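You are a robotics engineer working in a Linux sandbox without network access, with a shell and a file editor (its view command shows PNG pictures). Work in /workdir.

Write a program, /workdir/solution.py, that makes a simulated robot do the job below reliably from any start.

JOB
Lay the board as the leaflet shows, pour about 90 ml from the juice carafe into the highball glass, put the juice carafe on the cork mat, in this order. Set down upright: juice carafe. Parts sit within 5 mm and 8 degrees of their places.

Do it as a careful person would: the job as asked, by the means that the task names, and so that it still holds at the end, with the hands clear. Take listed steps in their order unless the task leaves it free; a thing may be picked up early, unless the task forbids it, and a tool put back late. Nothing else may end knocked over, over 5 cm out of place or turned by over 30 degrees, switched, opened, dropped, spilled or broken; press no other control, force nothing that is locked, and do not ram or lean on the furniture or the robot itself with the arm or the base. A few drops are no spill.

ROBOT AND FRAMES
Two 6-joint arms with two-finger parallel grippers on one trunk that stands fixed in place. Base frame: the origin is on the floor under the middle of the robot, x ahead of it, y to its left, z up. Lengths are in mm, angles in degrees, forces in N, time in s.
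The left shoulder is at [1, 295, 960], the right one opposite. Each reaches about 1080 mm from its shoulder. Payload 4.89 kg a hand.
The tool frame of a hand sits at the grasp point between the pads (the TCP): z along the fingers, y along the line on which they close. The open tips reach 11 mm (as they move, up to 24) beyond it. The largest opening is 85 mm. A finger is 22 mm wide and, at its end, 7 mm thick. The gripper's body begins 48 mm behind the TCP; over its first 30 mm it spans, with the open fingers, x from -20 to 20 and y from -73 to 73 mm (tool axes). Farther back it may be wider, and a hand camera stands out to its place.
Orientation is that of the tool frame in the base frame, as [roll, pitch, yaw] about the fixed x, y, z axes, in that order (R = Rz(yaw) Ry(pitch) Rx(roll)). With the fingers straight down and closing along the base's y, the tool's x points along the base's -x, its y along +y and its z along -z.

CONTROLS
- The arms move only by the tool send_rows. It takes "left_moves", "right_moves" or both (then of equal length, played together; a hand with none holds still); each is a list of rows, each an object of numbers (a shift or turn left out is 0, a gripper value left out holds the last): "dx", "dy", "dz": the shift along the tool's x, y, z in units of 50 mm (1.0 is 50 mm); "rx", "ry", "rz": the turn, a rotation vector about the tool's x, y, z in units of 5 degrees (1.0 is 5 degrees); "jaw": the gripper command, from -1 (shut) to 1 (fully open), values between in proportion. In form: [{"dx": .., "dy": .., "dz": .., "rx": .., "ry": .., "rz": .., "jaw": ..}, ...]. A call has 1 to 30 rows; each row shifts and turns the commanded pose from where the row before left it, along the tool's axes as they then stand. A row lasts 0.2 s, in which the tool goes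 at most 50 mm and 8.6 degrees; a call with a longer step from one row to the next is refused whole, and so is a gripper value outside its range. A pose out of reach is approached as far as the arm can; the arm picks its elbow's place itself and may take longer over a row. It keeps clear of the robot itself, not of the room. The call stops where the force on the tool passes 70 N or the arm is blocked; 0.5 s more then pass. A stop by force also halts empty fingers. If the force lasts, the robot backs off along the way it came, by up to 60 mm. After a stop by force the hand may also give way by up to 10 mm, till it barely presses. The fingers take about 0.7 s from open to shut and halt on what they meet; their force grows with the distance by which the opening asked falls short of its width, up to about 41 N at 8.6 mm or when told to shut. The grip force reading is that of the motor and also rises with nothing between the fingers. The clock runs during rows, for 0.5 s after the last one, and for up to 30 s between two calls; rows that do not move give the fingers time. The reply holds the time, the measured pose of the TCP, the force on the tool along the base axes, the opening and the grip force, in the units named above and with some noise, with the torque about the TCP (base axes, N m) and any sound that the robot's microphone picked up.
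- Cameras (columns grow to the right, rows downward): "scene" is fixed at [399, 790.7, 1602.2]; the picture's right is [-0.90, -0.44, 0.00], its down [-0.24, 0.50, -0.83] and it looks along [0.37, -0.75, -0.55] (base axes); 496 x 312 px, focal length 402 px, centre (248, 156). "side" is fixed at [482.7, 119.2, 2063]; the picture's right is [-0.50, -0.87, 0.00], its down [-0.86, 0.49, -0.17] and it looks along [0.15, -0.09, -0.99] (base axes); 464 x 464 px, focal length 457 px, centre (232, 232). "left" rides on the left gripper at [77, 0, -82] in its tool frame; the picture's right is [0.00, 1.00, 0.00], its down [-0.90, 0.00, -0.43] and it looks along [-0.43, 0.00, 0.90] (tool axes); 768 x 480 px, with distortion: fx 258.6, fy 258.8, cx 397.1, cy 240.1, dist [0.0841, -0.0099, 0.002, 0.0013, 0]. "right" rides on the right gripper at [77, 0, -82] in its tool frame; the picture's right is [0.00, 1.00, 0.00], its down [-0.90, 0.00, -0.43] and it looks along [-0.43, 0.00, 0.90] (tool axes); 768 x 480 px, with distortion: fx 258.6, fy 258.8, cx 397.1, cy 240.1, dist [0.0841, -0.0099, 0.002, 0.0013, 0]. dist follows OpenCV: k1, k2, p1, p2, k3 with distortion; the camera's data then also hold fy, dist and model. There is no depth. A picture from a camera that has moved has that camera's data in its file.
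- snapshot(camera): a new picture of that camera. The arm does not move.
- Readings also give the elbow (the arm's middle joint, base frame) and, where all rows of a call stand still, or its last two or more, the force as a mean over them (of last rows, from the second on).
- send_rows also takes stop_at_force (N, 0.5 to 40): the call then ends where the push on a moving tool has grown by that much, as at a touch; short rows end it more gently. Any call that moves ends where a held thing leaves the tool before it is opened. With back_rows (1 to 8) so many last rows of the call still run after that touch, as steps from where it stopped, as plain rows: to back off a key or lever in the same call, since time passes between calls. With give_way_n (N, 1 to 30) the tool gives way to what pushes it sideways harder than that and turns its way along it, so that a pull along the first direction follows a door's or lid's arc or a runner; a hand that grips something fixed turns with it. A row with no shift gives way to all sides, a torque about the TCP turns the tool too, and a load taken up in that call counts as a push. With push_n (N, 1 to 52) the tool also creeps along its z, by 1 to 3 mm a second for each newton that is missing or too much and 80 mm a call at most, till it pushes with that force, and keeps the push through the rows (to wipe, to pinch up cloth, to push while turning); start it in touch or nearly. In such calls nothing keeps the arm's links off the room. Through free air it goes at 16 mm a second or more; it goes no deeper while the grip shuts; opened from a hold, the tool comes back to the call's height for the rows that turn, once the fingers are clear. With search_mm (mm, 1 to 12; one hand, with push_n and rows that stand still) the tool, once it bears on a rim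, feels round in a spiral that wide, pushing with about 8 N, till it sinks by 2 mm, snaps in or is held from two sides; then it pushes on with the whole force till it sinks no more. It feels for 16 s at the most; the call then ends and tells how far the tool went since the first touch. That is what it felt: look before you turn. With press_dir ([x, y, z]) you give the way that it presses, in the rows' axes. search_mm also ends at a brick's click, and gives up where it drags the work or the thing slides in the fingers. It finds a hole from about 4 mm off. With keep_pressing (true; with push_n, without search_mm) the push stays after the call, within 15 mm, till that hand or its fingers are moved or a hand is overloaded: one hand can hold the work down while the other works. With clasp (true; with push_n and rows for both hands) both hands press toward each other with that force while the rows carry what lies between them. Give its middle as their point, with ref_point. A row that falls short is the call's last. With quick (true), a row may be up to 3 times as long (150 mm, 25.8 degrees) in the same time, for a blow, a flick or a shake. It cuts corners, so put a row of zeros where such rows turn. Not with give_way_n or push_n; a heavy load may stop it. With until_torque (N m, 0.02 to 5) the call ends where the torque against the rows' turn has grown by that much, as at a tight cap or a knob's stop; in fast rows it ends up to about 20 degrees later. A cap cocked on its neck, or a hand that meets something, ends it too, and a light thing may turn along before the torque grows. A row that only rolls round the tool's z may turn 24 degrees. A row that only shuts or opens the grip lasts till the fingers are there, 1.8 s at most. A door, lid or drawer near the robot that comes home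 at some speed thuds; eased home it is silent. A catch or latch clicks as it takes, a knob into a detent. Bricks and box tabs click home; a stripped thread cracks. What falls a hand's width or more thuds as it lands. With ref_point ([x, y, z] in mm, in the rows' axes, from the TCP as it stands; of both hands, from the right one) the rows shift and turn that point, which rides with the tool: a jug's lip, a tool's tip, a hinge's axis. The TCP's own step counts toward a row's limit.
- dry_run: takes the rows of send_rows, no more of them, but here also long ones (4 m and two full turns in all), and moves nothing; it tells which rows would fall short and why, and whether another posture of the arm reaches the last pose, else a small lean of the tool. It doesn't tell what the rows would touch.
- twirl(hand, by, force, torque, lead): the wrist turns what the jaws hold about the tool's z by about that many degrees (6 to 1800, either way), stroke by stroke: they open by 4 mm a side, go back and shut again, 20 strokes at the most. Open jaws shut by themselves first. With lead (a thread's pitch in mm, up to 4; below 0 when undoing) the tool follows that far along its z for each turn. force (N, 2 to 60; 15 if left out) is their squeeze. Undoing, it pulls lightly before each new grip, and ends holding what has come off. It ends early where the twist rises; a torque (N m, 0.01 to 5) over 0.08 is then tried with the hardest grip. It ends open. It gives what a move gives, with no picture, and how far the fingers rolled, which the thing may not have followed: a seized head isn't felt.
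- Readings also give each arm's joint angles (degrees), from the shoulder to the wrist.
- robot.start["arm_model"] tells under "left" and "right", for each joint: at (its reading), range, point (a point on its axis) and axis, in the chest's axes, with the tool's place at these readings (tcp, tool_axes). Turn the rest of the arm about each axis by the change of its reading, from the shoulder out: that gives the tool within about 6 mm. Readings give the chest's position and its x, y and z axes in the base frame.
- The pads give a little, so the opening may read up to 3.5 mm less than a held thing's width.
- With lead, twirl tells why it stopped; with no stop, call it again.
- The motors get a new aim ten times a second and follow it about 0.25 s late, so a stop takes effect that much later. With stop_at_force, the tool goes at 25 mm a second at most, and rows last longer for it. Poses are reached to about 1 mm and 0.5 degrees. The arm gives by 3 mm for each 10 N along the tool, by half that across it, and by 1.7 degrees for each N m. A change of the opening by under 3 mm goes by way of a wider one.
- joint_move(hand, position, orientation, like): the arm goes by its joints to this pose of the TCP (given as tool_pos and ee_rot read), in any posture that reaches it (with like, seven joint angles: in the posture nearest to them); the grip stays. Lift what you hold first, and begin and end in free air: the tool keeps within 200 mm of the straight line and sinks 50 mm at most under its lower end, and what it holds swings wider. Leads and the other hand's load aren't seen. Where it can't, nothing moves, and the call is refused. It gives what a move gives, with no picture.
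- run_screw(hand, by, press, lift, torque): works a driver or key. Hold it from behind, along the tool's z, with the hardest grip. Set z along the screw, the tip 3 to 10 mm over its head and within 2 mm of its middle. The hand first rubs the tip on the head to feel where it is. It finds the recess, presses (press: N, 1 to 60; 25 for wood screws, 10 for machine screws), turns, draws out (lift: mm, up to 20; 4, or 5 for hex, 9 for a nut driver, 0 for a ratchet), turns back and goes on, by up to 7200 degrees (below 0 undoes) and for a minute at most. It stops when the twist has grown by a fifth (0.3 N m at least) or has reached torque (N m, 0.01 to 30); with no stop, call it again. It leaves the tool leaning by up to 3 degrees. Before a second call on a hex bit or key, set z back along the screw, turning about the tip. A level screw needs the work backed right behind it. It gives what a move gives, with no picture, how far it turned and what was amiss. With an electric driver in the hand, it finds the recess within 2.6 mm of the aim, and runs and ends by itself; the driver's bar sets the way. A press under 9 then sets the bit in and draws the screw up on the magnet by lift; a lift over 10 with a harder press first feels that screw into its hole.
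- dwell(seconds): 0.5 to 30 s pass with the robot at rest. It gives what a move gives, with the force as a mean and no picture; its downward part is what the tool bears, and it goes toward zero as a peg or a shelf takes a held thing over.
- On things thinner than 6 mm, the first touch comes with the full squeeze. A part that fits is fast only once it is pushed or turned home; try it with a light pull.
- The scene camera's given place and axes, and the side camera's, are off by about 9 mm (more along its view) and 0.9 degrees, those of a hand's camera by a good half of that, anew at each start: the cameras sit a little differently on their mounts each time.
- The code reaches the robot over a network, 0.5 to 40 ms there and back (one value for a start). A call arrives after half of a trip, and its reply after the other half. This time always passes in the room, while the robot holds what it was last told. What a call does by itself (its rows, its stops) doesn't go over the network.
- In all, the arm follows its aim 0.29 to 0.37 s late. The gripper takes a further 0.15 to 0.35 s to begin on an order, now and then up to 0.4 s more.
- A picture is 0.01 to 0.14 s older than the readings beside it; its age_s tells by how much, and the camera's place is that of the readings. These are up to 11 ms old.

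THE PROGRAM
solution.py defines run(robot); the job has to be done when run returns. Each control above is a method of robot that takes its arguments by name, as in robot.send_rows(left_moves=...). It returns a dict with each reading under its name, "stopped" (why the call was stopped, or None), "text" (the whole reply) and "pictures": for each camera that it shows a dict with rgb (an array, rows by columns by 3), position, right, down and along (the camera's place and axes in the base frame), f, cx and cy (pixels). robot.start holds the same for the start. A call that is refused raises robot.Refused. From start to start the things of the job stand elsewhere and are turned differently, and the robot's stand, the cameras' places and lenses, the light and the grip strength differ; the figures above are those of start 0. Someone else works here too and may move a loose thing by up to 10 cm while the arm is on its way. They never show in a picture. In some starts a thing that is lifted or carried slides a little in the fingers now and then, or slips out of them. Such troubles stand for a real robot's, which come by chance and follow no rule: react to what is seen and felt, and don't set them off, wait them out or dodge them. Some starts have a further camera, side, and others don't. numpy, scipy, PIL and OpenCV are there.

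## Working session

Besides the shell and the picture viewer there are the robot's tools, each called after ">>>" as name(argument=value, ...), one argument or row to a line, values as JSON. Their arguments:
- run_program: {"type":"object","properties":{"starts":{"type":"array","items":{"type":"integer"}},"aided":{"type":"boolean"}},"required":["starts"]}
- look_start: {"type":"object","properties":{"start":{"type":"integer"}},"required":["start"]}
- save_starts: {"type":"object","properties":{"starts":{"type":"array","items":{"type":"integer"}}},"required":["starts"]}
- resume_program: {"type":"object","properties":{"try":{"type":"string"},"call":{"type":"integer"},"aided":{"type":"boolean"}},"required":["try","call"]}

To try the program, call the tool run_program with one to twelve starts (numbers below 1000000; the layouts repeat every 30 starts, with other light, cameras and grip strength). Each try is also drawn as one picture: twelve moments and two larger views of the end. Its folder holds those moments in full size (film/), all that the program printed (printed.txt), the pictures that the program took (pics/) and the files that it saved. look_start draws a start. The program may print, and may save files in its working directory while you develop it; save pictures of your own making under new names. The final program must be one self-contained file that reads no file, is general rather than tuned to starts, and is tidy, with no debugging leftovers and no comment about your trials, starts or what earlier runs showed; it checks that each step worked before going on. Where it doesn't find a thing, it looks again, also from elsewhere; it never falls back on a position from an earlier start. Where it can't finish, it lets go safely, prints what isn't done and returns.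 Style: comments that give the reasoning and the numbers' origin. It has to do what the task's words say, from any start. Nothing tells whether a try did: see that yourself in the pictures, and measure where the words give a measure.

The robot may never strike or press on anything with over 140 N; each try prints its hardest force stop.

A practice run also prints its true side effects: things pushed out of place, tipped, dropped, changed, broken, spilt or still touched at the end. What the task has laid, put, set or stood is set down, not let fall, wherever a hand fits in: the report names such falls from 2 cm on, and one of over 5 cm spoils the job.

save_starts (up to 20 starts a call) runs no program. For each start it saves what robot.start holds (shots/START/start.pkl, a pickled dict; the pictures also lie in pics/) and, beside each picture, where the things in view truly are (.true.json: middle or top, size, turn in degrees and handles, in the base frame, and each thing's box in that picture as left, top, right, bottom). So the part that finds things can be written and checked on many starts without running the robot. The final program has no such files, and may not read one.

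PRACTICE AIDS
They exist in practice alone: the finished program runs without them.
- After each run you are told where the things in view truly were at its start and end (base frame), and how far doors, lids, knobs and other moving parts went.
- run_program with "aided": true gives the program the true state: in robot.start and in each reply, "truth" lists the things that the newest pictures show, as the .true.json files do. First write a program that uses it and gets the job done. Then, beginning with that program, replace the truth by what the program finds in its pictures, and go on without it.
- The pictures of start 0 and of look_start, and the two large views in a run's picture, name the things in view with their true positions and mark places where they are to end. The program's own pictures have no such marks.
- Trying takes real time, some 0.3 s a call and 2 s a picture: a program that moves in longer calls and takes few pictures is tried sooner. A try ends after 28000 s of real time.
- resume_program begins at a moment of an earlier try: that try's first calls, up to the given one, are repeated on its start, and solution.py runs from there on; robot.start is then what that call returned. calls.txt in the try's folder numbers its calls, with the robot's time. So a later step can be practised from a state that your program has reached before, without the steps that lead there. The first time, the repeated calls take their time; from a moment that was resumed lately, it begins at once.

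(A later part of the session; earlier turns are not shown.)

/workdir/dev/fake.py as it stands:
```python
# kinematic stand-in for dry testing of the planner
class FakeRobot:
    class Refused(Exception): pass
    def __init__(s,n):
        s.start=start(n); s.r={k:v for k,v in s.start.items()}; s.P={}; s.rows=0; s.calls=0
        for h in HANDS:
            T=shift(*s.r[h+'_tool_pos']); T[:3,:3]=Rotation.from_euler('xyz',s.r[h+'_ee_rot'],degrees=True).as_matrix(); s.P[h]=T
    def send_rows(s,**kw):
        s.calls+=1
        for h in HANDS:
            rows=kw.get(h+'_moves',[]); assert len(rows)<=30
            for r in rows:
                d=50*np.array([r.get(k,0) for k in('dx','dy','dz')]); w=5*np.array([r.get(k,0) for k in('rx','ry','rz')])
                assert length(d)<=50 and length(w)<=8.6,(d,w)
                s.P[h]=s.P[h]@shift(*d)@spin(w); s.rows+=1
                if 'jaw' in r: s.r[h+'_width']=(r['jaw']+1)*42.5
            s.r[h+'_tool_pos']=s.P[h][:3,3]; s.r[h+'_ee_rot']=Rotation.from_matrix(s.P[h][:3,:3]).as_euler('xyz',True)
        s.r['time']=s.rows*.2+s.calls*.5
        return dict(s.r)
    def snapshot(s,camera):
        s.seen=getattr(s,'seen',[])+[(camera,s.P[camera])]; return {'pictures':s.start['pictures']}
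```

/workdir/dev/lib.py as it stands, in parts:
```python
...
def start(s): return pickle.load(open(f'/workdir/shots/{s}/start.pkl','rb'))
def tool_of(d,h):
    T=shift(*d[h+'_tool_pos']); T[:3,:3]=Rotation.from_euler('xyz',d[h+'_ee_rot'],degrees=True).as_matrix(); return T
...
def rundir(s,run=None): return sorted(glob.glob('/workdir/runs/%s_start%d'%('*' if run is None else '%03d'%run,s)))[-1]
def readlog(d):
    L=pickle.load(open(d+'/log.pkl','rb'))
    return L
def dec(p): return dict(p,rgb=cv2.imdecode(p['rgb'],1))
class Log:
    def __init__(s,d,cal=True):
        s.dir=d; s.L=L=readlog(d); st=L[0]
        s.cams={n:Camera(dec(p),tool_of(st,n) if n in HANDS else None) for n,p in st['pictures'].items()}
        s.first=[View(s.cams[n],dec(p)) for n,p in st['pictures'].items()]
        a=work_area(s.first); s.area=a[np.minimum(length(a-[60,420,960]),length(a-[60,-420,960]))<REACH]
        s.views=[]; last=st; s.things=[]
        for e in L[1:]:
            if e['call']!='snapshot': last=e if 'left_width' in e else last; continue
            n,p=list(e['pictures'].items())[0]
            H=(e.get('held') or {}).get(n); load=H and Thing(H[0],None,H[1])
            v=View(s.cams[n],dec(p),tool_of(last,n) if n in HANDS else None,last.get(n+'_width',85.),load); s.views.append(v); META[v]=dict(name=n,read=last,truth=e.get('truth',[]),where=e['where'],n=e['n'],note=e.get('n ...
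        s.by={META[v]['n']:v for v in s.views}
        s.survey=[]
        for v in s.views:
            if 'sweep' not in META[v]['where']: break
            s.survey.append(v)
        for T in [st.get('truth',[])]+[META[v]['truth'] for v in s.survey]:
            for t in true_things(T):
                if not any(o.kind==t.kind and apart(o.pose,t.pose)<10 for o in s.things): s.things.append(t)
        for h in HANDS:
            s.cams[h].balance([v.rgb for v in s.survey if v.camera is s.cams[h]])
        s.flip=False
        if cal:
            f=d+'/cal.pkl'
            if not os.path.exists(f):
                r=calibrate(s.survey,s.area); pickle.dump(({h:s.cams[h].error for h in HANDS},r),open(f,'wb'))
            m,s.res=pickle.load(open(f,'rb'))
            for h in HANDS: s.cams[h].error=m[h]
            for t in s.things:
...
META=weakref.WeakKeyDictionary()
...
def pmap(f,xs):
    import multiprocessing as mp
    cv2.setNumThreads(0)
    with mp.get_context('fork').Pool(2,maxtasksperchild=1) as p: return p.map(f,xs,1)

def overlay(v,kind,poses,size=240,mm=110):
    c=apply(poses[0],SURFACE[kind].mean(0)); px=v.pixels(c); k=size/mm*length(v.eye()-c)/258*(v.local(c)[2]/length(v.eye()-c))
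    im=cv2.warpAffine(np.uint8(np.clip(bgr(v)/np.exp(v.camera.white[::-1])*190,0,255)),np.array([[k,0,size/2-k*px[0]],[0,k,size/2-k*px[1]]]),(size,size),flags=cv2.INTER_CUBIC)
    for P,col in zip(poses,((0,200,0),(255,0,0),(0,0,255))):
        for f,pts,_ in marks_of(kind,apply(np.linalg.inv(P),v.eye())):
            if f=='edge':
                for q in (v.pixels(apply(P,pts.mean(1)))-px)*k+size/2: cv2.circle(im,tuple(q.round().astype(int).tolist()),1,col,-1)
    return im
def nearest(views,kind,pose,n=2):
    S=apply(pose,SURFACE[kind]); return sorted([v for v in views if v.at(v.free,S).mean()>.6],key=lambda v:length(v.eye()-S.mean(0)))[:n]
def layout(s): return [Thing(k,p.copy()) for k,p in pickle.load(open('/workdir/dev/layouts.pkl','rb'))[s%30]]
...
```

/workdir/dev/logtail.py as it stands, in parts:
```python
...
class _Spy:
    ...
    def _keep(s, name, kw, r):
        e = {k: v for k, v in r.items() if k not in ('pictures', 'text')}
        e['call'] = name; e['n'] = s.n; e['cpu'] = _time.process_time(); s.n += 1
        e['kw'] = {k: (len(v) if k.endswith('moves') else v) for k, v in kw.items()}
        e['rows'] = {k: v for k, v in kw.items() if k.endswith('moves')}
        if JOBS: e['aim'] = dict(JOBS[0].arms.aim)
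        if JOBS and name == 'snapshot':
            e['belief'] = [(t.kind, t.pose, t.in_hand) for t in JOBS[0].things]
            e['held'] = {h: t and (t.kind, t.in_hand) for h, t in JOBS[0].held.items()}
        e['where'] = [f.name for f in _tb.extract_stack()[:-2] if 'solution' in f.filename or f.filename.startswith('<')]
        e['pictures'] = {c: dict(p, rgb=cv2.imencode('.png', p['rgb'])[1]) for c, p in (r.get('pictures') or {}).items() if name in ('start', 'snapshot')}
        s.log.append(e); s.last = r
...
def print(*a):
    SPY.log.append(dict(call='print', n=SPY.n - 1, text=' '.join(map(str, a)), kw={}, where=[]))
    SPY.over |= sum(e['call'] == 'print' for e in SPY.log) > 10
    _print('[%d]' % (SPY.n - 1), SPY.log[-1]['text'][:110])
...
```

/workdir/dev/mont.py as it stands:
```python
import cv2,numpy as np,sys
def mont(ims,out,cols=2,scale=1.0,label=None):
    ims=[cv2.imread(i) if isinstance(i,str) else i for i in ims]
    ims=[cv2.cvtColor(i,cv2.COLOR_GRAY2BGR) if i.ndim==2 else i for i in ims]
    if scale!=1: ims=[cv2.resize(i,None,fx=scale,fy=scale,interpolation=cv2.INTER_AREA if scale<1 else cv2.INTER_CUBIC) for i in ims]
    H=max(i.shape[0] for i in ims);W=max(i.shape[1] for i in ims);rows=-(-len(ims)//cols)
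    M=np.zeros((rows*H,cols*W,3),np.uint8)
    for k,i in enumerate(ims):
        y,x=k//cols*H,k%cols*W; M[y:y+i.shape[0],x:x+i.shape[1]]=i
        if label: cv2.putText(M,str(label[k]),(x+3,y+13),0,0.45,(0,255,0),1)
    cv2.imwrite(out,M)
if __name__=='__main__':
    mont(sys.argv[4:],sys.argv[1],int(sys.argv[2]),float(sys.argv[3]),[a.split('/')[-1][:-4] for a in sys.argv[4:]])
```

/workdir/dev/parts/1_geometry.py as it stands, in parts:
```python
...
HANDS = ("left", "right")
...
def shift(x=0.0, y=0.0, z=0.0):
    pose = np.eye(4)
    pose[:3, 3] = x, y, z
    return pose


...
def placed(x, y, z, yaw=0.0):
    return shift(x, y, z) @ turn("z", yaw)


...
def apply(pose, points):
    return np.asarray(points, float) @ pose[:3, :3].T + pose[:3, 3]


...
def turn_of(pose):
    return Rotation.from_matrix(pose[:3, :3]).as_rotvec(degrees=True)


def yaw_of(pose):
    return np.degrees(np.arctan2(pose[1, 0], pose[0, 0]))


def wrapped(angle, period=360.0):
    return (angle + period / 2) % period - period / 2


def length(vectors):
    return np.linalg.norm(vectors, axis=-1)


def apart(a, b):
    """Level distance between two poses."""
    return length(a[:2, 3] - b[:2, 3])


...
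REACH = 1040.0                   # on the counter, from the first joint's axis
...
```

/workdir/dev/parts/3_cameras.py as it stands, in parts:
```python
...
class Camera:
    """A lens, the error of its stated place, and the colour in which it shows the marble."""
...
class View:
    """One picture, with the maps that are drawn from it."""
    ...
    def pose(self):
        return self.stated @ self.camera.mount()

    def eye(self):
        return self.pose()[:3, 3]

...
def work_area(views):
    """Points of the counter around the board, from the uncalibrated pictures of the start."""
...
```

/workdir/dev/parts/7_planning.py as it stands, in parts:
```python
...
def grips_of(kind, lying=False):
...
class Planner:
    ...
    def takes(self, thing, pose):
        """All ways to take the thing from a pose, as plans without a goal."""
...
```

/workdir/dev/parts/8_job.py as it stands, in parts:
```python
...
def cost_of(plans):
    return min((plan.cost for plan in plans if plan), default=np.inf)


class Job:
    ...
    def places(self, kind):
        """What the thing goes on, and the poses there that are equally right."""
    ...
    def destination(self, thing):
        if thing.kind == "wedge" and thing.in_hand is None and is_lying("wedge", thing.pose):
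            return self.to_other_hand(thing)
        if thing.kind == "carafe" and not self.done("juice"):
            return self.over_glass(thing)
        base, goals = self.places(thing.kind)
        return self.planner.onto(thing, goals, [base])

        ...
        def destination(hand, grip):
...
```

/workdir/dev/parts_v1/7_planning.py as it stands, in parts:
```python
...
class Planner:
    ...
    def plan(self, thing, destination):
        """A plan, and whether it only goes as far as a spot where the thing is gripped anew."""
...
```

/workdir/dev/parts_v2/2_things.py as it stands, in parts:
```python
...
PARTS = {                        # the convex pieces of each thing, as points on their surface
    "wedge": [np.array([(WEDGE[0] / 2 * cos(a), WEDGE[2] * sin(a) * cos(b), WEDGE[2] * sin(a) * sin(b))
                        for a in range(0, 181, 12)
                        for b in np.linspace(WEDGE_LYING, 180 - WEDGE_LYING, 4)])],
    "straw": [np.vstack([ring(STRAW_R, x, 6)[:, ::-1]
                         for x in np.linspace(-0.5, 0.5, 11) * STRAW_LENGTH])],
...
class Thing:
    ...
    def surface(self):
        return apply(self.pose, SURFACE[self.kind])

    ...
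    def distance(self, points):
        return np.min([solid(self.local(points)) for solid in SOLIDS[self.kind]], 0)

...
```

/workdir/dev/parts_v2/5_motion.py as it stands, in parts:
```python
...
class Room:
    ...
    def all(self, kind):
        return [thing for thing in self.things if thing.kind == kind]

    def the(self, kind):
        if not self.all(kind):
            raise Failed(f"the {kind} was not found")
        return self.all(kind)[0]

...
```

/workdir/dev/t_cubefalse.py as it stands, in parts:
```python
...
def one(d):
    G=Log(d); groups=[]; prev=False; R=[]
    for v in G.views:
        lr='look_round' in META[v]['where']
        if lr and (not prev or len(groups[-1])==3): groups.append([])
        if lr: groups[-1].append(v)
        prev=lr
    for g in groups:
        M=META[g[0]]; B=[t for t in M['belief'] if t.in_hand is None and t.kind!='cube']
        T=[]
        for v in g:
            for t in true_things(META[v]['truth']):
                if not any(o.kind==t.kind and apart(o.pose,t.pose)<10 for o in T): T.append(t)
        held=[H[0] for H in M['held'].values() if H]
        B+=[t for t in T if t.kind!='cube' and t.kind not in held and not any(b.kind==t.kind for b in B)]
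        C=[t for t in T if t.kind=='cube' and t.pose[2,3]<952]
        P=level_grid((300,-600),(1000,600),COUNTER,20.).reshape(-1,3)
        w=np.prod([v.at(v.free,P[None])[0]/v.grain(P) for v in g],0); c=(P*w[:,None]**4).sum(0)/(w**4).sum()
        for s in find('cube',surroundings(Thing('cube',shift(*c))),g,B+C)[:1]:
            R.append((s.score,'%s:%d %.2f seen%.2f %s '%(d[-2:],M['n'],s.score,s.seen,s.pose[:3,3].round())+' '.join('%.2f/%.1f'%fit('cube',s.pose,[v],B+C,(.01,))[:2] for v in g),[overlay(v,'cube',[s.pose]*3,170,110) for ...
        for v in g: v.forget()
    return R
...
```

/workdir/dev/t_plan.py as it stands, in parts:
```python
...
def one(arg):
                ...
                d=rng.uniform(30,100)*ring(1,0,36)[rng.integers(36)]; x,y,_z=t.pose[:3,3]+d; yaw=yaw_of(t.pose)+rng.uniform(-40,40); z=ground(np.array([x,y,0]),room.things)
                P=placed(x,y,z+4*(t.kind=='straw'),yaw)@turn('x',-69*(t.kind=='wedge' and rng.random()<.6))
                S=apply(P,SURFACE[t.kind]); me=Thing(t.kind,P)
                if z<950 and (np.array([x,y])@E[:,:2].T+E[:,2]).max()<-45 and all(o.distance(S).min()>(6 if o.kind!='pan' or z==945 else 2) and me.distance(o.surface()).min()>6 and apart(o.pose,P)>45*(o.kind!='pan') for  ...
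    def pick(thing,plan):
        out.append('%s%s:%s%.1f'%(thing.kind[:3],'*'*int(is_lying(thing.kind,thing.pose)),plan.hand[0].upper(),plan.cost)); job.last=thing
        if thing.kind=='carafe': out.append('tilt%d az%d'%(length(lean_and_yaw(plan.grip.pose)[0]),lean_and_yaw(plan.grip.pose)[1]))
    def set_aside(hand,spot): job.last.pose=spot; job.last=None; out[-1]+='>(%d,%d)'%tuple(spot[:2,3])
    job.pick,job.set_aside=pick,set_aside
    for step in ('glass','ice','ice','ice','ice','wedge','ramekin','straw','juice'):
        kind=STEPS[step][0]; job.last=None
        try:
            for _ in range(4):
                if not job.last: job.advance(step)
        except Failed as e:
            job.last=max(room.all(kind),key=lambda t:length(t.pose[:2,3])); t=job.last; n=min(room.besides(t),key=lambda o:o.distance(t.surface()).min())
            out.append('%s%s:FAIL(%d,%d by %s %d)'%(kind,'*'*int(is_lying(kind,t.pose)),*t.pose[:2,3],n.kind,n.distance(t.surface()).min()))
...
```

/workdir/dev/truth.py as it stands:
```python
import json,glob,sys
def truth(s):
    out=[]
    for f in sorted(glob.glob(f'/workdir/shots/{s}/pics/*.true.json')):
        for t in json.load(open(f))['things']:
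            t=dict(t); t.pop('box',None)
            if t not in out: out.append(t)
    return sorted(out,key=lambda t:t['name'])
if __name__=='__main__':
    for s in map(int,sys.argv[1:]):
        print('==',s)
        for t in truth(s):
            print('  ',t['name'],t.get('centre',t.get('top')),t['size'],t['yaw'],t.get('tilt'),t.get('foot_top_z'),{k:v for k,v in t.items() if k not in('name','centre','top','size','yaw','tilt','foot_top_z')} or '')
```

View /workdir/v/plan.png

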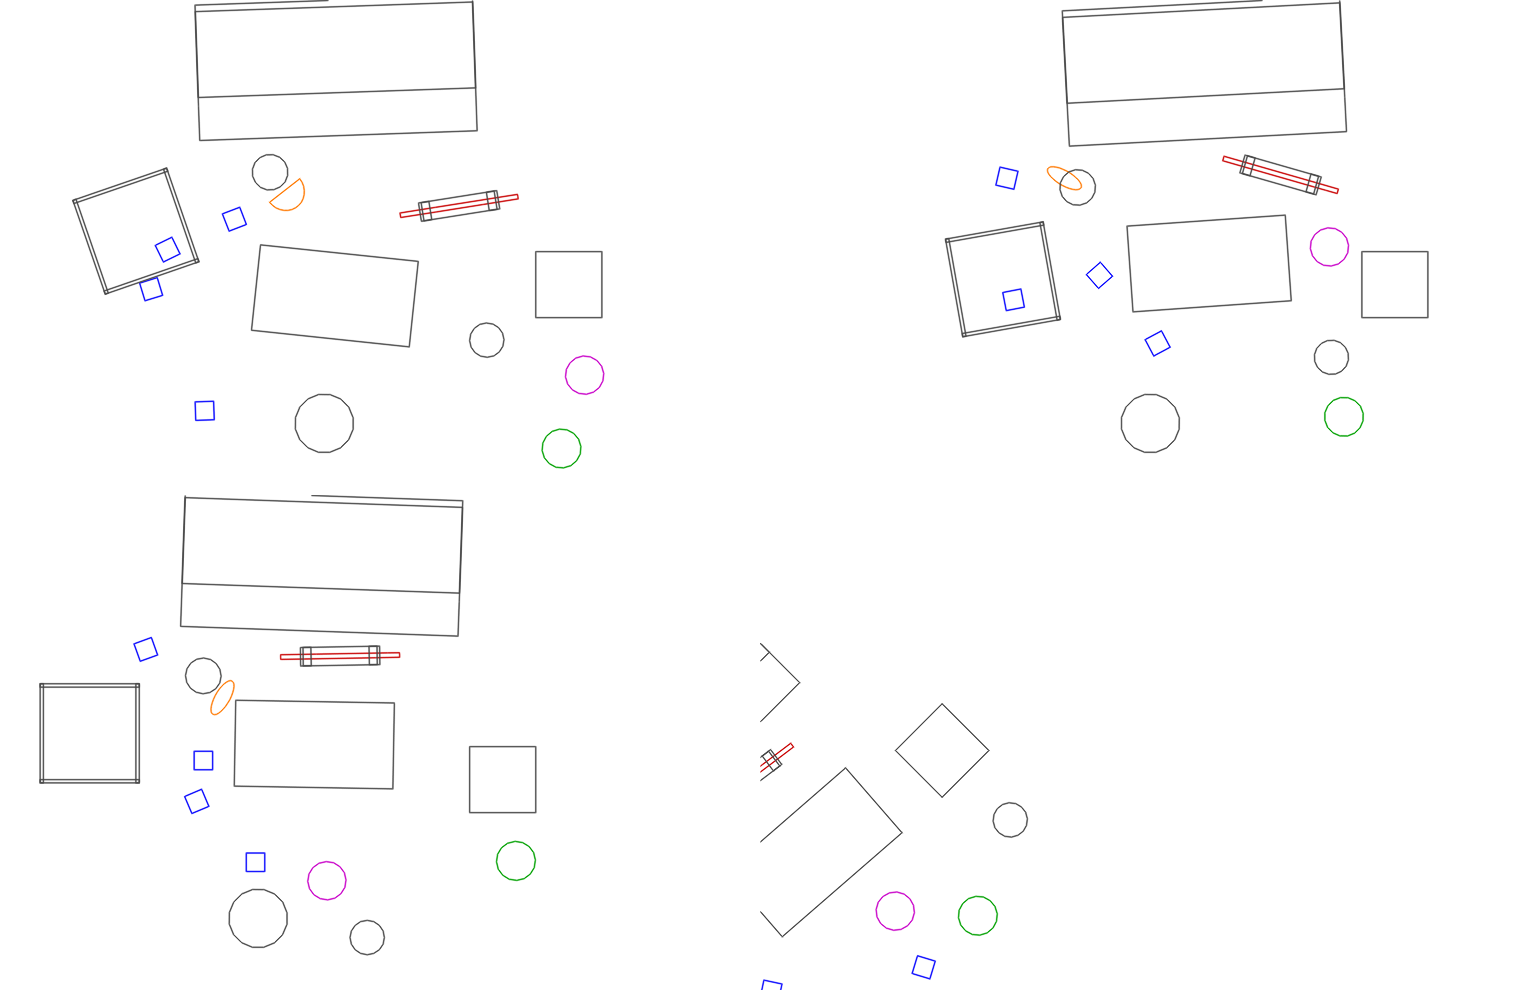

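```bash
cd /workdir && sed -i 's/    job.pick,job.set_aside=pick,set_aside/    job.pick,job.set_aside=pick,set_aside; job.eyes.search=lambda *a:None/' dev/t_plan.py && cat > dev/t_block.py <<'E'
import os; os.environ['OPENBLAS_NUM_THREADS']='1'
exec(open('/workdir/dev/lib.py').read()); exec(open('/workdir/dev/fake.py').read())
def setup(s,done=()):
    job=Job(FakeRobot(s%30)); room=job.room; room.things=layout(s); A=job.eyes.area
    E=ConvexHull(A[:,:2]).equations; room.bare=A,-(A[:,:2]@E[:,:2].T+E[:,2]).max(1)
    for k in done:
        if k=='cube': room.things=[t for t in room.things if t.kind!='cube']
        else: room.the(k).pose=job.places(k)[1][0]
    return job
def blockers(job,t):
    room=job.room; al=list(room.things); out={'none':cost_of(job.planner.takes(t,t.pose))}
    for o in al:
        if o is not t and o.distance(t.surface()).min()<200:
            room.things=[x for x in al if x is not o]; out[o.kind]=cost_of(job.planner.takes(t,t.pose))
    room.things=al; return {k:round(v,1) for k,v in out.items()}
if __name__=='__main__':
    for s,k,d in ((25,'straw',()),(25,'straw',('glass','cube','wedge','ramekin')),(26,'wedge',()),(26,'wedge',('glass','cube')),(26,'cup',()),(26,'cup',('glass','cube')),(26,'straw',()),(26,'straw',('glass','cube','wedge','ramekin'))):
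        j=setup(s,d); print(s,k,len(d),blockers(j,j.room.the(k)))
E
python3 dev/t_block.py; time python3 dev/t_plan.py '[24,25,26,16]'
```

```text
25 straw 0 {'none': np.float64(0.6), 'board': np.float64(0.6), 'carafe': np.float64(0.6), 'mat': np.float64(0.6), 'cup': np.float64(0.6), 'leaflet': np.float64(0.6), 'rest': np.float64(0.0)}
25 straw 4 {'none': np.float64(0.6), 'board': np.float64(0.6), 'glass': np.float64(0.6), 'wedge': np.float64(0.6), 'ramekin': np.float64(0.6), 'carafe': np.float64(0.6), 'mat': np.float64(0.6), 'cup': np.float64(0.6), 'leaflet': np.float64(0.6), 'rest': np.float64(0.0)}
26 wedge 0 {'none': inf, 'board': inf, 'cube': inf, 'straw': inf, 'cup': inf, 'rest': inf, 'leaflet': inf, 'pan': inf}
26 wedge 2 {'none': inf, 'board': inf, 'glass': inf, 'straw': inf, 'cup': inf, 'rest': inf, 'leaflet': inf, 'pan': inf}
26 cup 0 {'none': np.float64(0.0), 'board': np.float64(0.0), 'cube': np.float64(0.0), 'wedge': np.float64(0.0), 'straw': np.float64(0.0), 'rest': np.float64(0.0), 'leaflet': np.float64(0.0), 'pan': np.float64(0.0)}
26 cup 2 {'none': np.float64(0.0), 'board': np.float64(0.0), 'glass': np.float64(0.0), 'wedge': np.float64(0.0), 'straw': np.float64(0.0), 'rest': np.float64(0.0), 'leaflet': np.float64(0.0), 'pan': np.float64(0.0)}
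26 straw 0 {'none': np.float64(0.8), 'board': np.float64(0.8), 'cube': np.float64(0.8), 'wedge': np.float64(0.8), 'mat': np.float64(0.8), 'cup': np.float64(0.8), 'rest': np.float64(0.0), 'leaflet': np.float64(0.8)}
26 straw 4 {'none': np.float64(0.8), 'board': np.float64(0.8), 'glass': np.float64(0.8), 'wedge': np.float64(0.8), 'ramekin': np.float64(0.8), 'mat': np.float64(0.8), 'cup': np.float64(0.8), 'rest': np.float64(0.0), 'leaflet': np.float64(0.8)}
24: gla:L0.0 cub:L0.0 cub:L1.0 cub:L0.0 cub:L2.7 wed*:L0.2 ram:L0.0 str:R0.7 car:R0.3 tilt29 az-40 t18
25: gla:R0.0 cub:R0.1 cub:R0.0 cub:L0.0 cub:L0.1 wed:L1.3 ram:R0.0 straw:FAIL(886,-187 by rest 0) car:R0.2 tilt0 az180>(560,-140) car:R0.2 tilt29 az-20 t58
26: gla:L0.0 cub:L0.3 cub:L0.0 cub:L0.0 cub:L0.0 wedge:FAIL(844,264 by cup 4) ram:L0.0 str:L1.1 car:L0.2 tilt29 az0 t14
16: gla:L0.0 cub:L0.0 cub:L0.0 cub:L0.0 cub:L0.0 wed:L0.4 ram:L0.0 str:L1.9 car:L0.1 tilt0 az0 t11
real	0m58.879s
user	1m22.598s
sys	0m0.257s
```

```bash
cd /workdir && cat dev/show.py; cat runs/017_start86/printed.txt | head -5; python3 - <<'E'
exec(open('/workdir/dev/lib.py').read())
G=Log(rundir(86))
seen=set()
for v in G.views:
    for t in META[v]['truth']:
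        if 'wedge' in t['name']:
            k=str({a:b for a,b in t.items() if a not in('box','name')})
            if k not in seen: seen.add(k); print(META[v]['n'],k)
w=[t for t in G.things if t.kind=='wedge'][0]
vs=nearest(G.views,'wedge',w.pose,40)
ch=[]
for v in vs:
    if all(length(v.eye()-u.eye())>60 for u in ch): ch.append(v)
B=[b for b in META[G.views[-1]]['belief'] if b.kind=='wedge']
for v in G.views[::6]:
    print(META[v]['n'],[(b.pose[:3,3].round(1),round(yaw_of(b.pose)),b.pose[2,2].round(2)) for b in META[v]['belief'] if b.kind=='wedge'])
ims=[overlay(v,'wedge',[w.pose],330,130) for v in ch[:6]]
cv2.imwrite('v/show.png',mont(ims,3) if 0 else np.vstack([np.hstack(ims[:3]),np.hstack((ims[3:]+ims)[:3])]))
E
```

```text
exec(open('/workdir/dev/lib.py').read())
# show.py START n1,n2,.. [kinds]: the pictures with believed (green) and true (blue) marks
s=int(sys.argv[1]); G=Log(rundir(s,int(os.environ['RUN']) if 'RUN' in os.environ else None)); kinds=sys.argv[3].split(',') if len(sys.argv)>3 else []
ims=[]
for n in map(int,sys.argv[2].split(',')):
    v=G.by[n]; M=META[v]; im=np.uint8(np.clip(bgr(v)/np.exp(v.camera.white[::-1])*190,0,255))
    bel=[t for t in M['belief'] if t.in_hand is None]+[Thing(H[0],tool_of(M['read'],h)@H[1]) for h,H in M['held'].items() if H]
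    for T,col in ((bel,(0,220,0)),(true_things(M['truth']) if 'NOTRUE' not in os.environ else [],(255,0,0))):
        for t in T:
            if t.kind in kinds:
                for f,pts,_ in marks_of(t.kind,apply(np.linalg.inv(t.pose),v.eye())):
                    if f=='edge':
                        for q in v.pixels(apply(t.pose,pts.mean(1))): cv2.circle(im,tuple(q.round().astype(int).tolist()),1,col,-1)
    cv2.putText(im,str(n),(5,20),0,.7,(0,0,255),2); ims.append(im)
while len(ims)%2: ims.append(0*ims[0])
cv2.imwrite('/workdir/v/show.png',np.vstack([np.hstack(ims[i:i+2]) for i in range(0,len(ims),2)]))
[157] Once more: no grip takes the wedge to its place.
[167] Once more: no grip takes the wedge to its place.
[177] Once more: no grip takes the wedge to its place.
[187] Once more: no grip takes the wedge to its place.
[197] Once more: no grip takes the wedge to its place.
4 {'centre': [844.0, 264.0, 960.0], 'size': [58.0, 23.0, 31.0], 'yaw': 150.0, 'tilt': 0, 'foot_top_z': [945.0, 976.0]}
4 []
23 []
42 []
67 [(array([843.8, 263.8, 945. ]), 150, np.float64(1.0))]
99 [(array([843.8, 263.8, 945. ]), 150, np.float64(1.0))]
128 [(array([843.8, 263.8, 945. ]), 150, np.float64(1.0))]
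154 []
174 []
194 []
214 []
234 []
254 []
```

View /workdir/v/show.png

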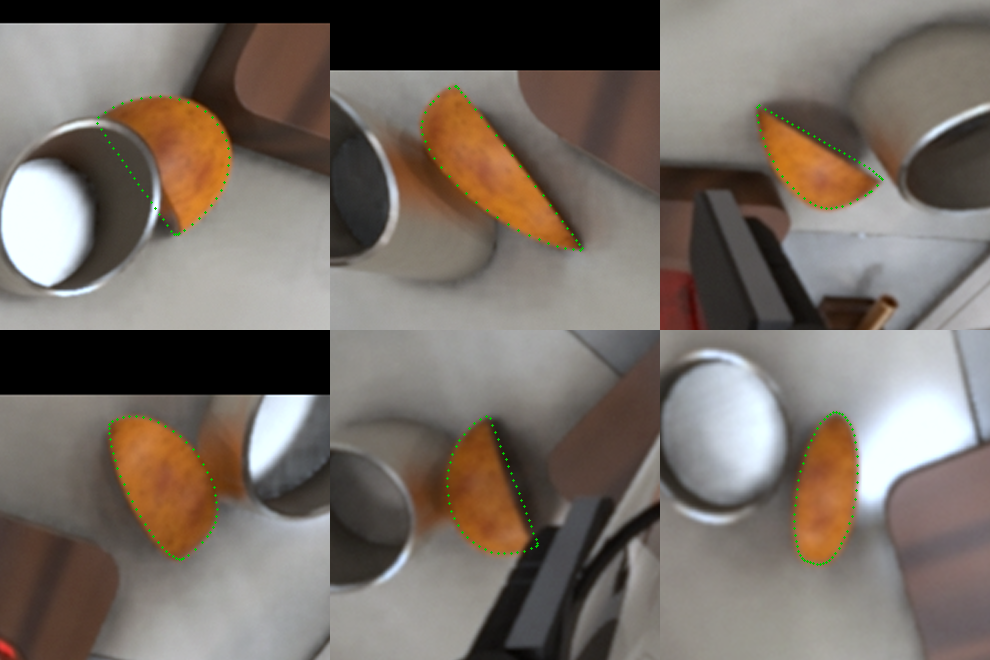

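```bash
cd /workdir && python3 - <<'E'
__name__='x'
exec(open('/workdir/dev/t_block.py').read())
for s in (25,):
    j=setup(s,('glass','cube','wedge','ramekin')); t=j.room.the('straw'); al=list(j.room.things)
    for drop in (None,'carafe','tumbler','glass','wedge','ramekin','leaflet'):
        j.room.things=[x for x in al if x.kind!=drop or drop=='glass']
        if drop=='glass': old=j.room.the('glass').pose; j.room.the('glass').pose=shift(0,0,0)
        d=j.destination(t)
        print(drop,{h:[round(min([c for c,_ in d(h,g)],default=9),1) for g in grips_of('straw')][::1][:10] for h in HANDS})
        if drop=='glass': j.room.the('glass').pose=old
    j.room.things=al
    print(sorted([(round(p.cost,1),p.hand,grips_of('straw').index(p.grip) if 0 else [id(g) for g in grips_of('straw',False)].index(id(p.grip)),*turn_of(p.symmetry).round()) for p in j.planner.takes(t,t.pose)])[:12])
W={}
for d in glob.glob('runs/01[3-7]_start*'):
    try: L=readlog(d)
    except Exception: continue
    last=None
    for e in L[1:]:
        if e['call']=='snapshot':
            for h,H in (e.get('held') or {}).items():
                if H: W.setdefault(H[0],[]).append(last[h+'_width'])
        elif 'left_width' in e: last=e
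for k,w in W.items(): print(k,len(w),sorted(Counter(np.round(np.array(w)*2)/2).items()).__repr__().replace('np.float64',''))
E
```

```text
None {'left': [9, 9, 9, 9, 9, np.float64(0.1), 9, 9, 9, 9], 'right': [9, np.float64(0.4), np.float64(0.0), np.float64(0.3), np.float64(0.0), np.float64(0.1), 9, np.float64(0.1), np.float64(0.4), np.float64(0.4)]}
carafe {'left': [9, 9, 9, 9, 9, np.float64(0.1), 9, 9, 9, 9], 'right': [9, np.float64(0.4), np.float64(0.0), np.float64(0.3), np.float64(0.0), np.float64(0.1), 9, np.float64(0.1), np.float64(0.4), np.float64(0.4)]}
tumbler {'left': [9, 9, 9, 9, 9, np.float64(0.1), 9, 9, 9, 9], 'right': [9, np.float64(0.4), np.float64(0.0), np.float64(0.3), np.float64(0.0), np.float64(0.1), 9, np.float64(0.1), np.float64(0.4), np.float64(0.4)]}
glass {'left': [np.float64(0.0), np.float64(1.4), np.float64(1.4), 9, 9, np.float64(0.0), np.float64(0.0), 9, 9, 9], 'right': [np.float64(0.0), np.float64(0.0), np.float64(0.0), np.float64(0.0), np.float64(0.0), np.float64(0.0), np.float64(0.0), np.float64(0.1), np.float64(0.0), np.float64(0.4)]}
wedge {'left': [9, 9, 9, 9, 9, np.float64(0.1), 9, 9, 9, 9], 'right': [9, np.float64(0.4), np.float64(0.0), np.float64(0.3), np.float64(0.0), np.float64(0.1), 9, np.float64(0.1), np.float64(0.4), np.float64(0.4)]}
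ramekin {'left': [9, 9, 9, 9, 9, np.float64(0.1), 9, 9, 9, 9], 'right': [9, np.float64(0.4), np.float64(0.0), np.float64(0.3), np.float64(0.0), np.float64(0.1), 9, np.float64(0.0), np.float64(0.4), np.float64(0.0)]}
leaflet {'left': [9, 9, 9, 9, 9, np.float64(0.1), 9, 9, 9, 9], 'right': [9, np.float64(0.4), np.float64(0.0), np.float64(0.3), np.float64(0.0), np.float64(0.1), 9, np.float64(0.1), np.float64(0.4), np.float64(0.4)]}
[(np.float64(0.6), 'right', 1, np.float64(0.0), np.float64(0.0), np.float64(0.0)), (np.float64(0.6), 'right', 2, np.float64(0.0), np.float64(0.0), np.float64(180.0)), (np.float64(0.7), 'right', 5, np.float64(0.0), np.float64(0.0), np.float64(180.0)), (np.float64(0.7), 'right', 10, np.float64(0.0), np.float64(0.0), np.float64(0.0)), (np.float64(0.8), 'right', 0, np.float64(-0.0), np.float64(-9.0), np.float64(180.0)), (np.float64(0.8), 'right', 0, np.float64(6.0), np.float64(0.0), np.float64(0.0)), (np.float64(0.8), 'right', 1, np.float64(6.0), np.float64(0.0), np.float64(0.0)), (np.float64(0.8), 'right', 2, np.float64(-0.0), np.float64(-9.0), np.float64(180.0)), (np.float64(0.8), 'right', 3, np.float64(0.0), np.float64(0.0), np.float64(0.0)), (np.float64(0.8), 'right', 4, np.float64(0.0), np.float64(0.0), np.float64(180.0)), (np.float64(0.8), 'right', 6, np.float64(0.0), np.float64(0.0), np.float64(0.0)), (np.float64(0.8), 'right', 7, np.float64(0.0), np.float64(0.0), np.float64(180.0))]
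glass 70 [((57.5), 6), ((58.0), 24), ((58.5), 26), ((59.0), 14)]
cube 276 [((27.5), 8), ((28.0), 214), ((28.5), 16), ((30.0), 1), ((30.5), 32), ((31.0), 5)]
wedge 162 [((21.5), 55), ((22.0), 93), ((54.5), 1), ((55.0), 2), ((55.5), 9), ((56.0), 2)]
ramekin 453 [((50.5), 23), ((51.0), 416), ((51.5), 14)]
straw 69 [((7.5), 39), ((8.0), 30)]
carafe 156 [((55.5), 12), ((56.0), 38), ((56.5), 26), ((57.0), 64), ((57.5), 16)]
cup 4 [((52.5), 2), ((53.5), 1), ((54.0), 1)]
```

```bash
cd /workdir && python3 - <<'E'
exec(open('/workdir/dev/lib.py').read())
im=np.full((750,1400,3),255,np.uint8)
col={'wedge':(0,120,255),'cube':(255,0,0),'straw':(0,0,200),'carafe':(200,0,200),'glass':(0,160,0),'ramekin':(0,200,200),'pan':(200,200,0),'cup':(120,120,120),'board':(20,60,120)}
for s in range(30):
    L=layout(s); g=lambda k:[t for t in L if t.kind==k][0]
    m=g('mat').pose; F=placed(*m[:2,3],0,wrapped(yaw_of(m)+1,90)-1 if s!=16 else 45); I=np.linalg.inv(F)
    w=g('wedge').pose; c=g('cup').pose
    print(s,'mat',m[:2,3].round(),'board',(I@g('board').pose)[:2,3].round(),round(yaw_of(I@g('board').pose)),'leaf',(I@g('leaflet').pose)[:2,3].round(),'wedge',round(apart(w,c)),round(w[2,3]-945),w[2,2].round(1),'straw',round(g('straw').pose[2,3]-945),'car yaw',round(yaw_of(I@g('carafe').pose)))
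    for t in L:
        if t.kind in('rest',): continue
        for part in PARTS[t.kind][:4 if t.kind=='pan' else 1]:
            P=apply(I@t.pose,part); q=np.int32(np.c_[(1000-P[:,1]),(380-P[:,0])]*8)
            cv2.polylines(im,[cv2.convexHull(q)],True,col.get(t.kind,(0,0,0)),1,cv2.LINE_AA,3)
cv2.imwrite('v/plan.png',im)
E
```

```text
0 mat [ 720. -260.] board [  3. 233.] 149 leaf [219. 350.] wedge 25 22 1.0 straw 20 car yaw -25
1 mat [ 720. -260.] board [ -7. 352.] -102 leaf [225. 260.] wedge 25 22 1.0 straw 20 car yaw -131
2 mat [ 720. -410.] board [-57. 370.] 91 leaf [222. 248.] wedge 32 0 0.4 straw 20 car yaw 94
3 mat [ 720. -260.] board [ -6. 266.] -179 leaf [240. 211.] wedge 25 22 1.0 straw 20 car yaw 60
4 mat [ 720. -260.] board [  7. 285.] -168 leaf [213. 323.] wedge 32 0 0.4 straw 20 car yaw -19
5 mat [ 720. -260.] board [ 50. 248.] -99 leaf [232. 303.] wedge 24 22 1.0 straw 20 car yaw -143
6 mat [ 720. -310.] board [ 15. 233.] -79 leaf [214. 274.] wedge 39 0 0.4 straw 20 car yaw -153
7 mat [ 720. -410.] board [ 52. 214.] -90 leaf [200. 335.] wedge 26 22 1.0 straw 20 car yaw 61
8 mat [ 720. -260.] board [-34. 228.] 179 leaf [236. 290.] wedge 25 22 1.0 straw 20 car yaw 74
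9 mat [ 720. -360.] board [  3. 224.] -77 leaf [235. 289.] wedge 25 22 1.0 straw 20 car yaw 15
10 mat [ 720. -260.] board [ 14. 215.] -70 leaf [216. 309.] wedge 25 22 1.0 straw 20 car yaw 42
11 mat [ 720. -260.] board [ 32. 262.] -96 leaf [228. 277.] wedge 46 0 1.0 straw 20 car yaw 175
12 mat [ 720. -360.] board [-16. 300.] 174 leaf [213. 312.] wedge 25 22 1.0 straw 20 car yaw -99
13 mat [ 720. -160.] board [  3. 266.] -177 leaf [223. 272.] wedge 44 0 1.0 straw 20 car yaw 151
14 mat [ 720. -360.] board [ 45. 257.] -82 leaf [220. 336.] wedge 25 22 1.0 straw 20 car yaw 163
15 mat [ 720. -360.] board [  3. 241.] -55 leaf [220. 346.] wedge 25 22 1.0 straw 20 car yaw 95
16 mat [764. 325.] board [ 28. 246.] -94 leaf [225. 290.] wedge 25 22 1.0 straw 20 car yaw 40
17 mat [ 720. -260.] board [ 50. 255.] -97 leaf [215. 198.] wedge 25 22 1.0 straw 20 car yaw -9
18 mat [ 720. -260.] board [ -1. 248.] -89 leaf [228. 340.] wedge 25 22 1.0 straw 20 car yaw -49
19 mat [ 720. -260.] board [ 12. 318.] -93 leaf [233. 295.] wedge 35 0 0.4 straw 20 car yaw 119
20 mat [ 720. -260.] board [  2. 295.] 15 leaf [218. 248.] wedge 24 22 1.0 straw 20 car yaw 24
21 mat [ 720. -360.] board [ -2. 337.] -85 leaf [197. 248.] wedge 24 22 1.0 straw 20 car yaw -69
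22 mat [ 720. -460.] board [ 31. 198.] -77 leaf [220. 357.] wedge 25 22 1.0 straw 20 car yaw -106
23 mat [ 720. -260.] board [ 10. 264.] 66 leaf [222. 279.] wedge 30 0 0.4 straw 20 car yaw 0
24 mat [ 720. -260.] board [-17. 354.] -96 leaf [225. 349.] wedge 35 0 0.4 straw 20 car yaw 95
25 mat [ 720. -360.] board [ 32. 281.] -86 leaf [221. 283.] wedge 24 22 1.0 straw 20 car yaw -175
26 mat [ 720. -160.] board [ 53. 285.] -91 leaf [224. 277.] wedge 44 0 1.0 straw 20 car yaw 2
27 mat [ 720. -410.] board [ -5. 210.] 93 leaf [217. 258.] wedge 36 0 0.4 straw 20 car yaw -73
28 mat [ 720. -260.] board [-46. 216.] 89 leaf [225. 290.] wedge 25 22 1.0 straw 20 car yaw 9
29 mat [ 720. -260.] board [  4. 233.] 109 leaf [221. 252.] wedge 25 22 1.0 straw 20 car yaw 81
```

View /workdir/v/plan.png

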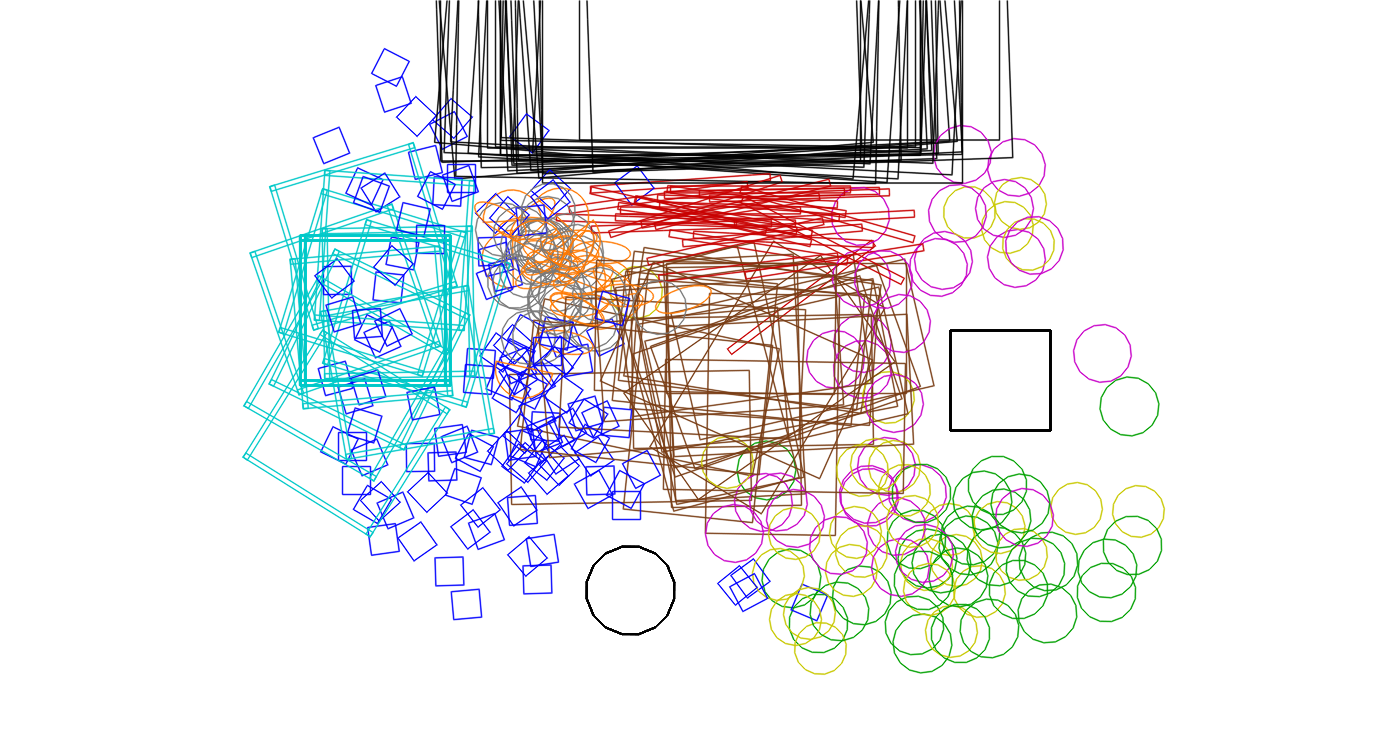

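```bash
cd /workdir && sed -n '/^def work_area/,/^def [a-v]/p' dev/parts/3_*; python3 - <<'E'
exec(open('/workdir/dev/lib.py').read())
def area(st):
    P=st['pictures']; P={n:(dec(p) if p['rgb'].ndim<3 else p) for n,p in P.items()}
    a=work_area([View(Camera(p,tool_of(st,n) if n in HANDS else None),p) for n,p in P.items()]); return a[np.minimum(length(a-[60,420,960]),length(a-[60,-420,960]))<REACH]
out=[]
for s in range(30):
    st=start(s); a=area(st); n=np.array([1,0]) if s!=16 else np.array([.7071,.7071]); d=np.sort(a[:,:2]@n)-(400 if s!=16 else 450)
    E=ConvexHull(a[:,:2]).equations
    out.append((s,'side' in st['pictures'],int(d[0]),int(d[10]),int((E@[60,420,1]).max())))
print(out)
for d in glob.glob('runs/*_start*'):
    s=int(d.split('start')[1])
    if s%30==16 and os.path.exists(d+'/log.pkl'):
        st=readlog(d)[0]; a=area(st); E=ConvexHull(a[:,:2]).equations; print(d,np.sort(a[:,:2]@[.7071,.7071])[[0,10]]-450,(E@[60,420,1]).max(),(E@[274,362,1]).max())
E
```

```text
def work_area(views):
    """Points of the counter around the board, from the uncalibrated pictures of the start."""
    plane = level_grid((0, -1300), (1300, 1300), COUNTER, 10.0)
    seen, marble, wood = 0.1, 0.0, 0.0
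    for view in views:
        bright, red, yellow = view.tones
        brown = (np.abs(bright + 0.85) < 0.45) & (np.abs(red - 0.28) < 0.2) & (yellow < red + 0.03)
        maps = view.at(np.dstack([view.free, view.marble, brown * view.free]), plane)
        seen, marble, wood = seen + maps[..., 0], marble + maps[..., 1], wood + maps[..., 2]
    # The board is a brown patch 130 mm wide with marble all round it.
    around = (blur(marble, 14) - blur(marble, 7) / 4) / (blur(seen, 14) - blur(seen, 7) / 4)
    score = blur(wood / (seen + 0.5), 4) * around ** 2
    board = plane[np.unravel_index(score.argmax(), score.shape)]
    near = length(plane - board) < WORK_RADIUS
    slab = cv2.morphologyEx(np.uint8((marble / seen > 0.45) & near), cv2.MORPH_OPEN, disc(3))
    hull = cv2.convexHull(cv2.findNonZero(slab | (length(plane - board) < 250)))
    inside = (cv2.fillConvexPoly(slab, hull, 1) > 0) & near
    return plane[::4, ::4][inside[::4, ::4]]
[(0, True, 0, 0, 340), (1, True, 0, 0, 340), (2, True, 0, 0, 340), (3, True, 0, 0, 340), (4, True, 0, 0, 340), (5, True, 0, 0, 340), (6, True, 0, 0, 340), (7, True, 0, 0, 353), (8, True, 0, 0, 340), (9, True, 0, 0, 340), (10, True, 0, 0, 340), (11, True, 0, 0, 340), (12, True, 0, 0, 340), (13, True, 0, 0, 340), (14, True, 0, 0, 340), (15, True, 0, 0, 340), (16, True, -11, 16, 120), (17, True, 0, 0, 340), (18, True, 0, 0, 340), (19, True, 0, 0, 340), (20, True, 0, 0, 340), (21, True, 0, 0, 340), (22, True, 0, 0, 381), (23, True, 0, 0, 340), (24, True, 0, 0, 340), (25, True, 0, 0, 340), (26, True, 0, 0, 340), (27, True, 0, 0, 353), (28, True, 0, 0, 340), (29, True, 0, 0, 340)]
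runs/012_start76 [-11.6 -11.6] 98.99494936611666 -11.313708498984738
runs/017_start106 [16.69 16.69] 127.27922061357856 16.970562748477164
```

```bash
cd /workdir && sed -i "s/            s.cams\[h\].balance(\[v.rgb for v in s.survey if v.camera is s.cams\[h\]\])/            if any(v.camera is s.cams[h] for v in s.survey): s.cams[h].balance([v.rgb for v in s.survey if v.camera is s.cams[h]])/" dev/lib.py && sed -i "s/G=Log(d);/G=Log(d,s!=106);/; s/for V in (G.first,G.survey)/for V in (G.first,G.survey or G.first)/" dev/t_edge.py && time python3 dev/t_edge.py 2>&1 | tail -5
```

```text
60s 0/-2 0/-2; 61s 1/-1 0/-1; 62s 0/-9 0/-2; 63s 0/-3 0/-3; 64s 0/-3 0/-3; 65s 0/-7 0/+0; 66s 0/-2 0/-2; 67s 0/-6 0/+0; 71s 0/-5 0/-5; 73s 0/-6 0/-6; 76s 45/-7 45/-2; 81s 0/-6 0/-6; 68s 0/-2 0/-2; 69s 0/-5 0/-5; 70s 0/-5 0/-5; 72s 0/-2 0/-2; 74s 0/+0 0/+0; 75s 0/+0 0/+0; 77s 0/-4 0/-4; 78s 0/-5 0/-5; 79s 0/-4 0/-4; 80s 0/-4 0/-4; 82s 0/+0 0/+0; 83s 0/-4 0/-4; 101s 0/-7 0/+0; 106s 45/-5 46/-2; 111s 0/-5 0/-5; 84s 1/-5 0/-4; 85s 0/-2 0/-2; 86s 0/-3 0/-3; 87s 0/-1 0/-1; 88s 0/-6 0/+0; 89s 0/-5 0/-5; 90s 0/-6 0/+0; 92s 0/+0 0/+0; 95s 0/-2 0/-2
real	0m38.940s
user	0m56.227s
sys	0m7.363s
```

```bash
cd /workdir && cat > dev/t_edge.py <<'E'
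import os; os.environ['OPENBLAS_NUM_THREADS']='1'
exec(open('/workdir/dev/lib.py').read())
def one(d):
    if isinstance(d,int): s=d; st=start(s)
    else: s=int(d.split('start')[1]); st=readlog(d)[0]
    P={n:(dec(p) if p['rgb'].ndim<3 else p) for n,p in st['pictures'].items()}; out=[]
    for names in (('scene','left','right'),):
        V=[View(Camera(P[n],tool_of(st,n) if n in HANDS else None),P[n]) for n in names]
        a=work_area(V); E=ConvexHull(a[:,:2]).equations
        worst=max((E@[*t.pose[:2,3],1]).max() for t in layout(s) if t.kind!='leaflet')
        n,e=front_edge(V,a.mean(0)); p=np.array([274,362,0]) if s%30==16 else np.array([400,200,0])
        out.append('%d/%+d in%d'%(round(np.degrees(np.arctan2(n[1],n[0]))),e-p@n,-worst))
    return '%d%s %s'%(s,'' if 'side' in P else 'NOSIDE',' '.join(out))
print('; '.join(pmap(one,list(range(30))+[d for d in sorted(glob.glob('runs/01[267]_start*')) if os.path.exists(d+'/log.pkl')])))
E
time python3 dev/t_edge.py
```

```text
0 0/-11 in101; 1 1/+4 in62; 2 0/-6 in44; 3 0/-3 in110; 4 0/-1 in75; 5 0/-4 in109; 6 0/+0 in77; 7 0/-10 in93; 8 0/-3 in57; 9 0/-4 in110; 10 0/-9 in110; 11 1/-6 in52; 12 1/-9 in87; 13 0/-6 in69; 14 0/-2 in89; 15 0/-1 in110; 16 44/-4 in116; 17 1/-5 in110; 18 0/-5 in110; 19 0/-9 in110; 20 1/-9 in87; 21 0/-3 in110; 22 0/-10 in110; 23 0/-5 in105; 24 0/-6 in72; 25 0/-3 in110; 26 1/+0 in81; 27 0/-9 in67; 28 0/-7 in110; 29 0/-5 in110; 60 0/-8 in103; 61 0/+2 in22; 62 1/-12 in38; 63 0/-1 in110; 64 0/-7 in75; 65 0/+0 in103; 66 0/-3 in77; 67 0/-7 in98; 71 0/-5 in52; 73 0/-8 in69; 76 45/-6 in116; 81 0/-6 in110; 68 0/-1 in57; 69 0/-5 in110; 70 0/-7 in110; 72 0/-6 in87; 74 0/+1 in89; 75 0/-6 in110; 77 0/-1 in110; 78 0/-4 in110; 79 0/-5 in110; 80 0/-2 in87; 82 0/-1 in110; 83 0/-8 in110; 101 0/-9 in52; 106 45/-3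 in116; 111 0/-5 in110; 84 0/+0 in64; 85 1/-4 in110; 86 0/-1 in81; 87 0/-10 in67; 88 0/-8 in110; 89 1/-7 in110; 90 1/-8 in101; 92 0/-2 in76; 95 0/-6 in109
real	0m15.142s
user	0m16.463s
sys	0m3.945s
```

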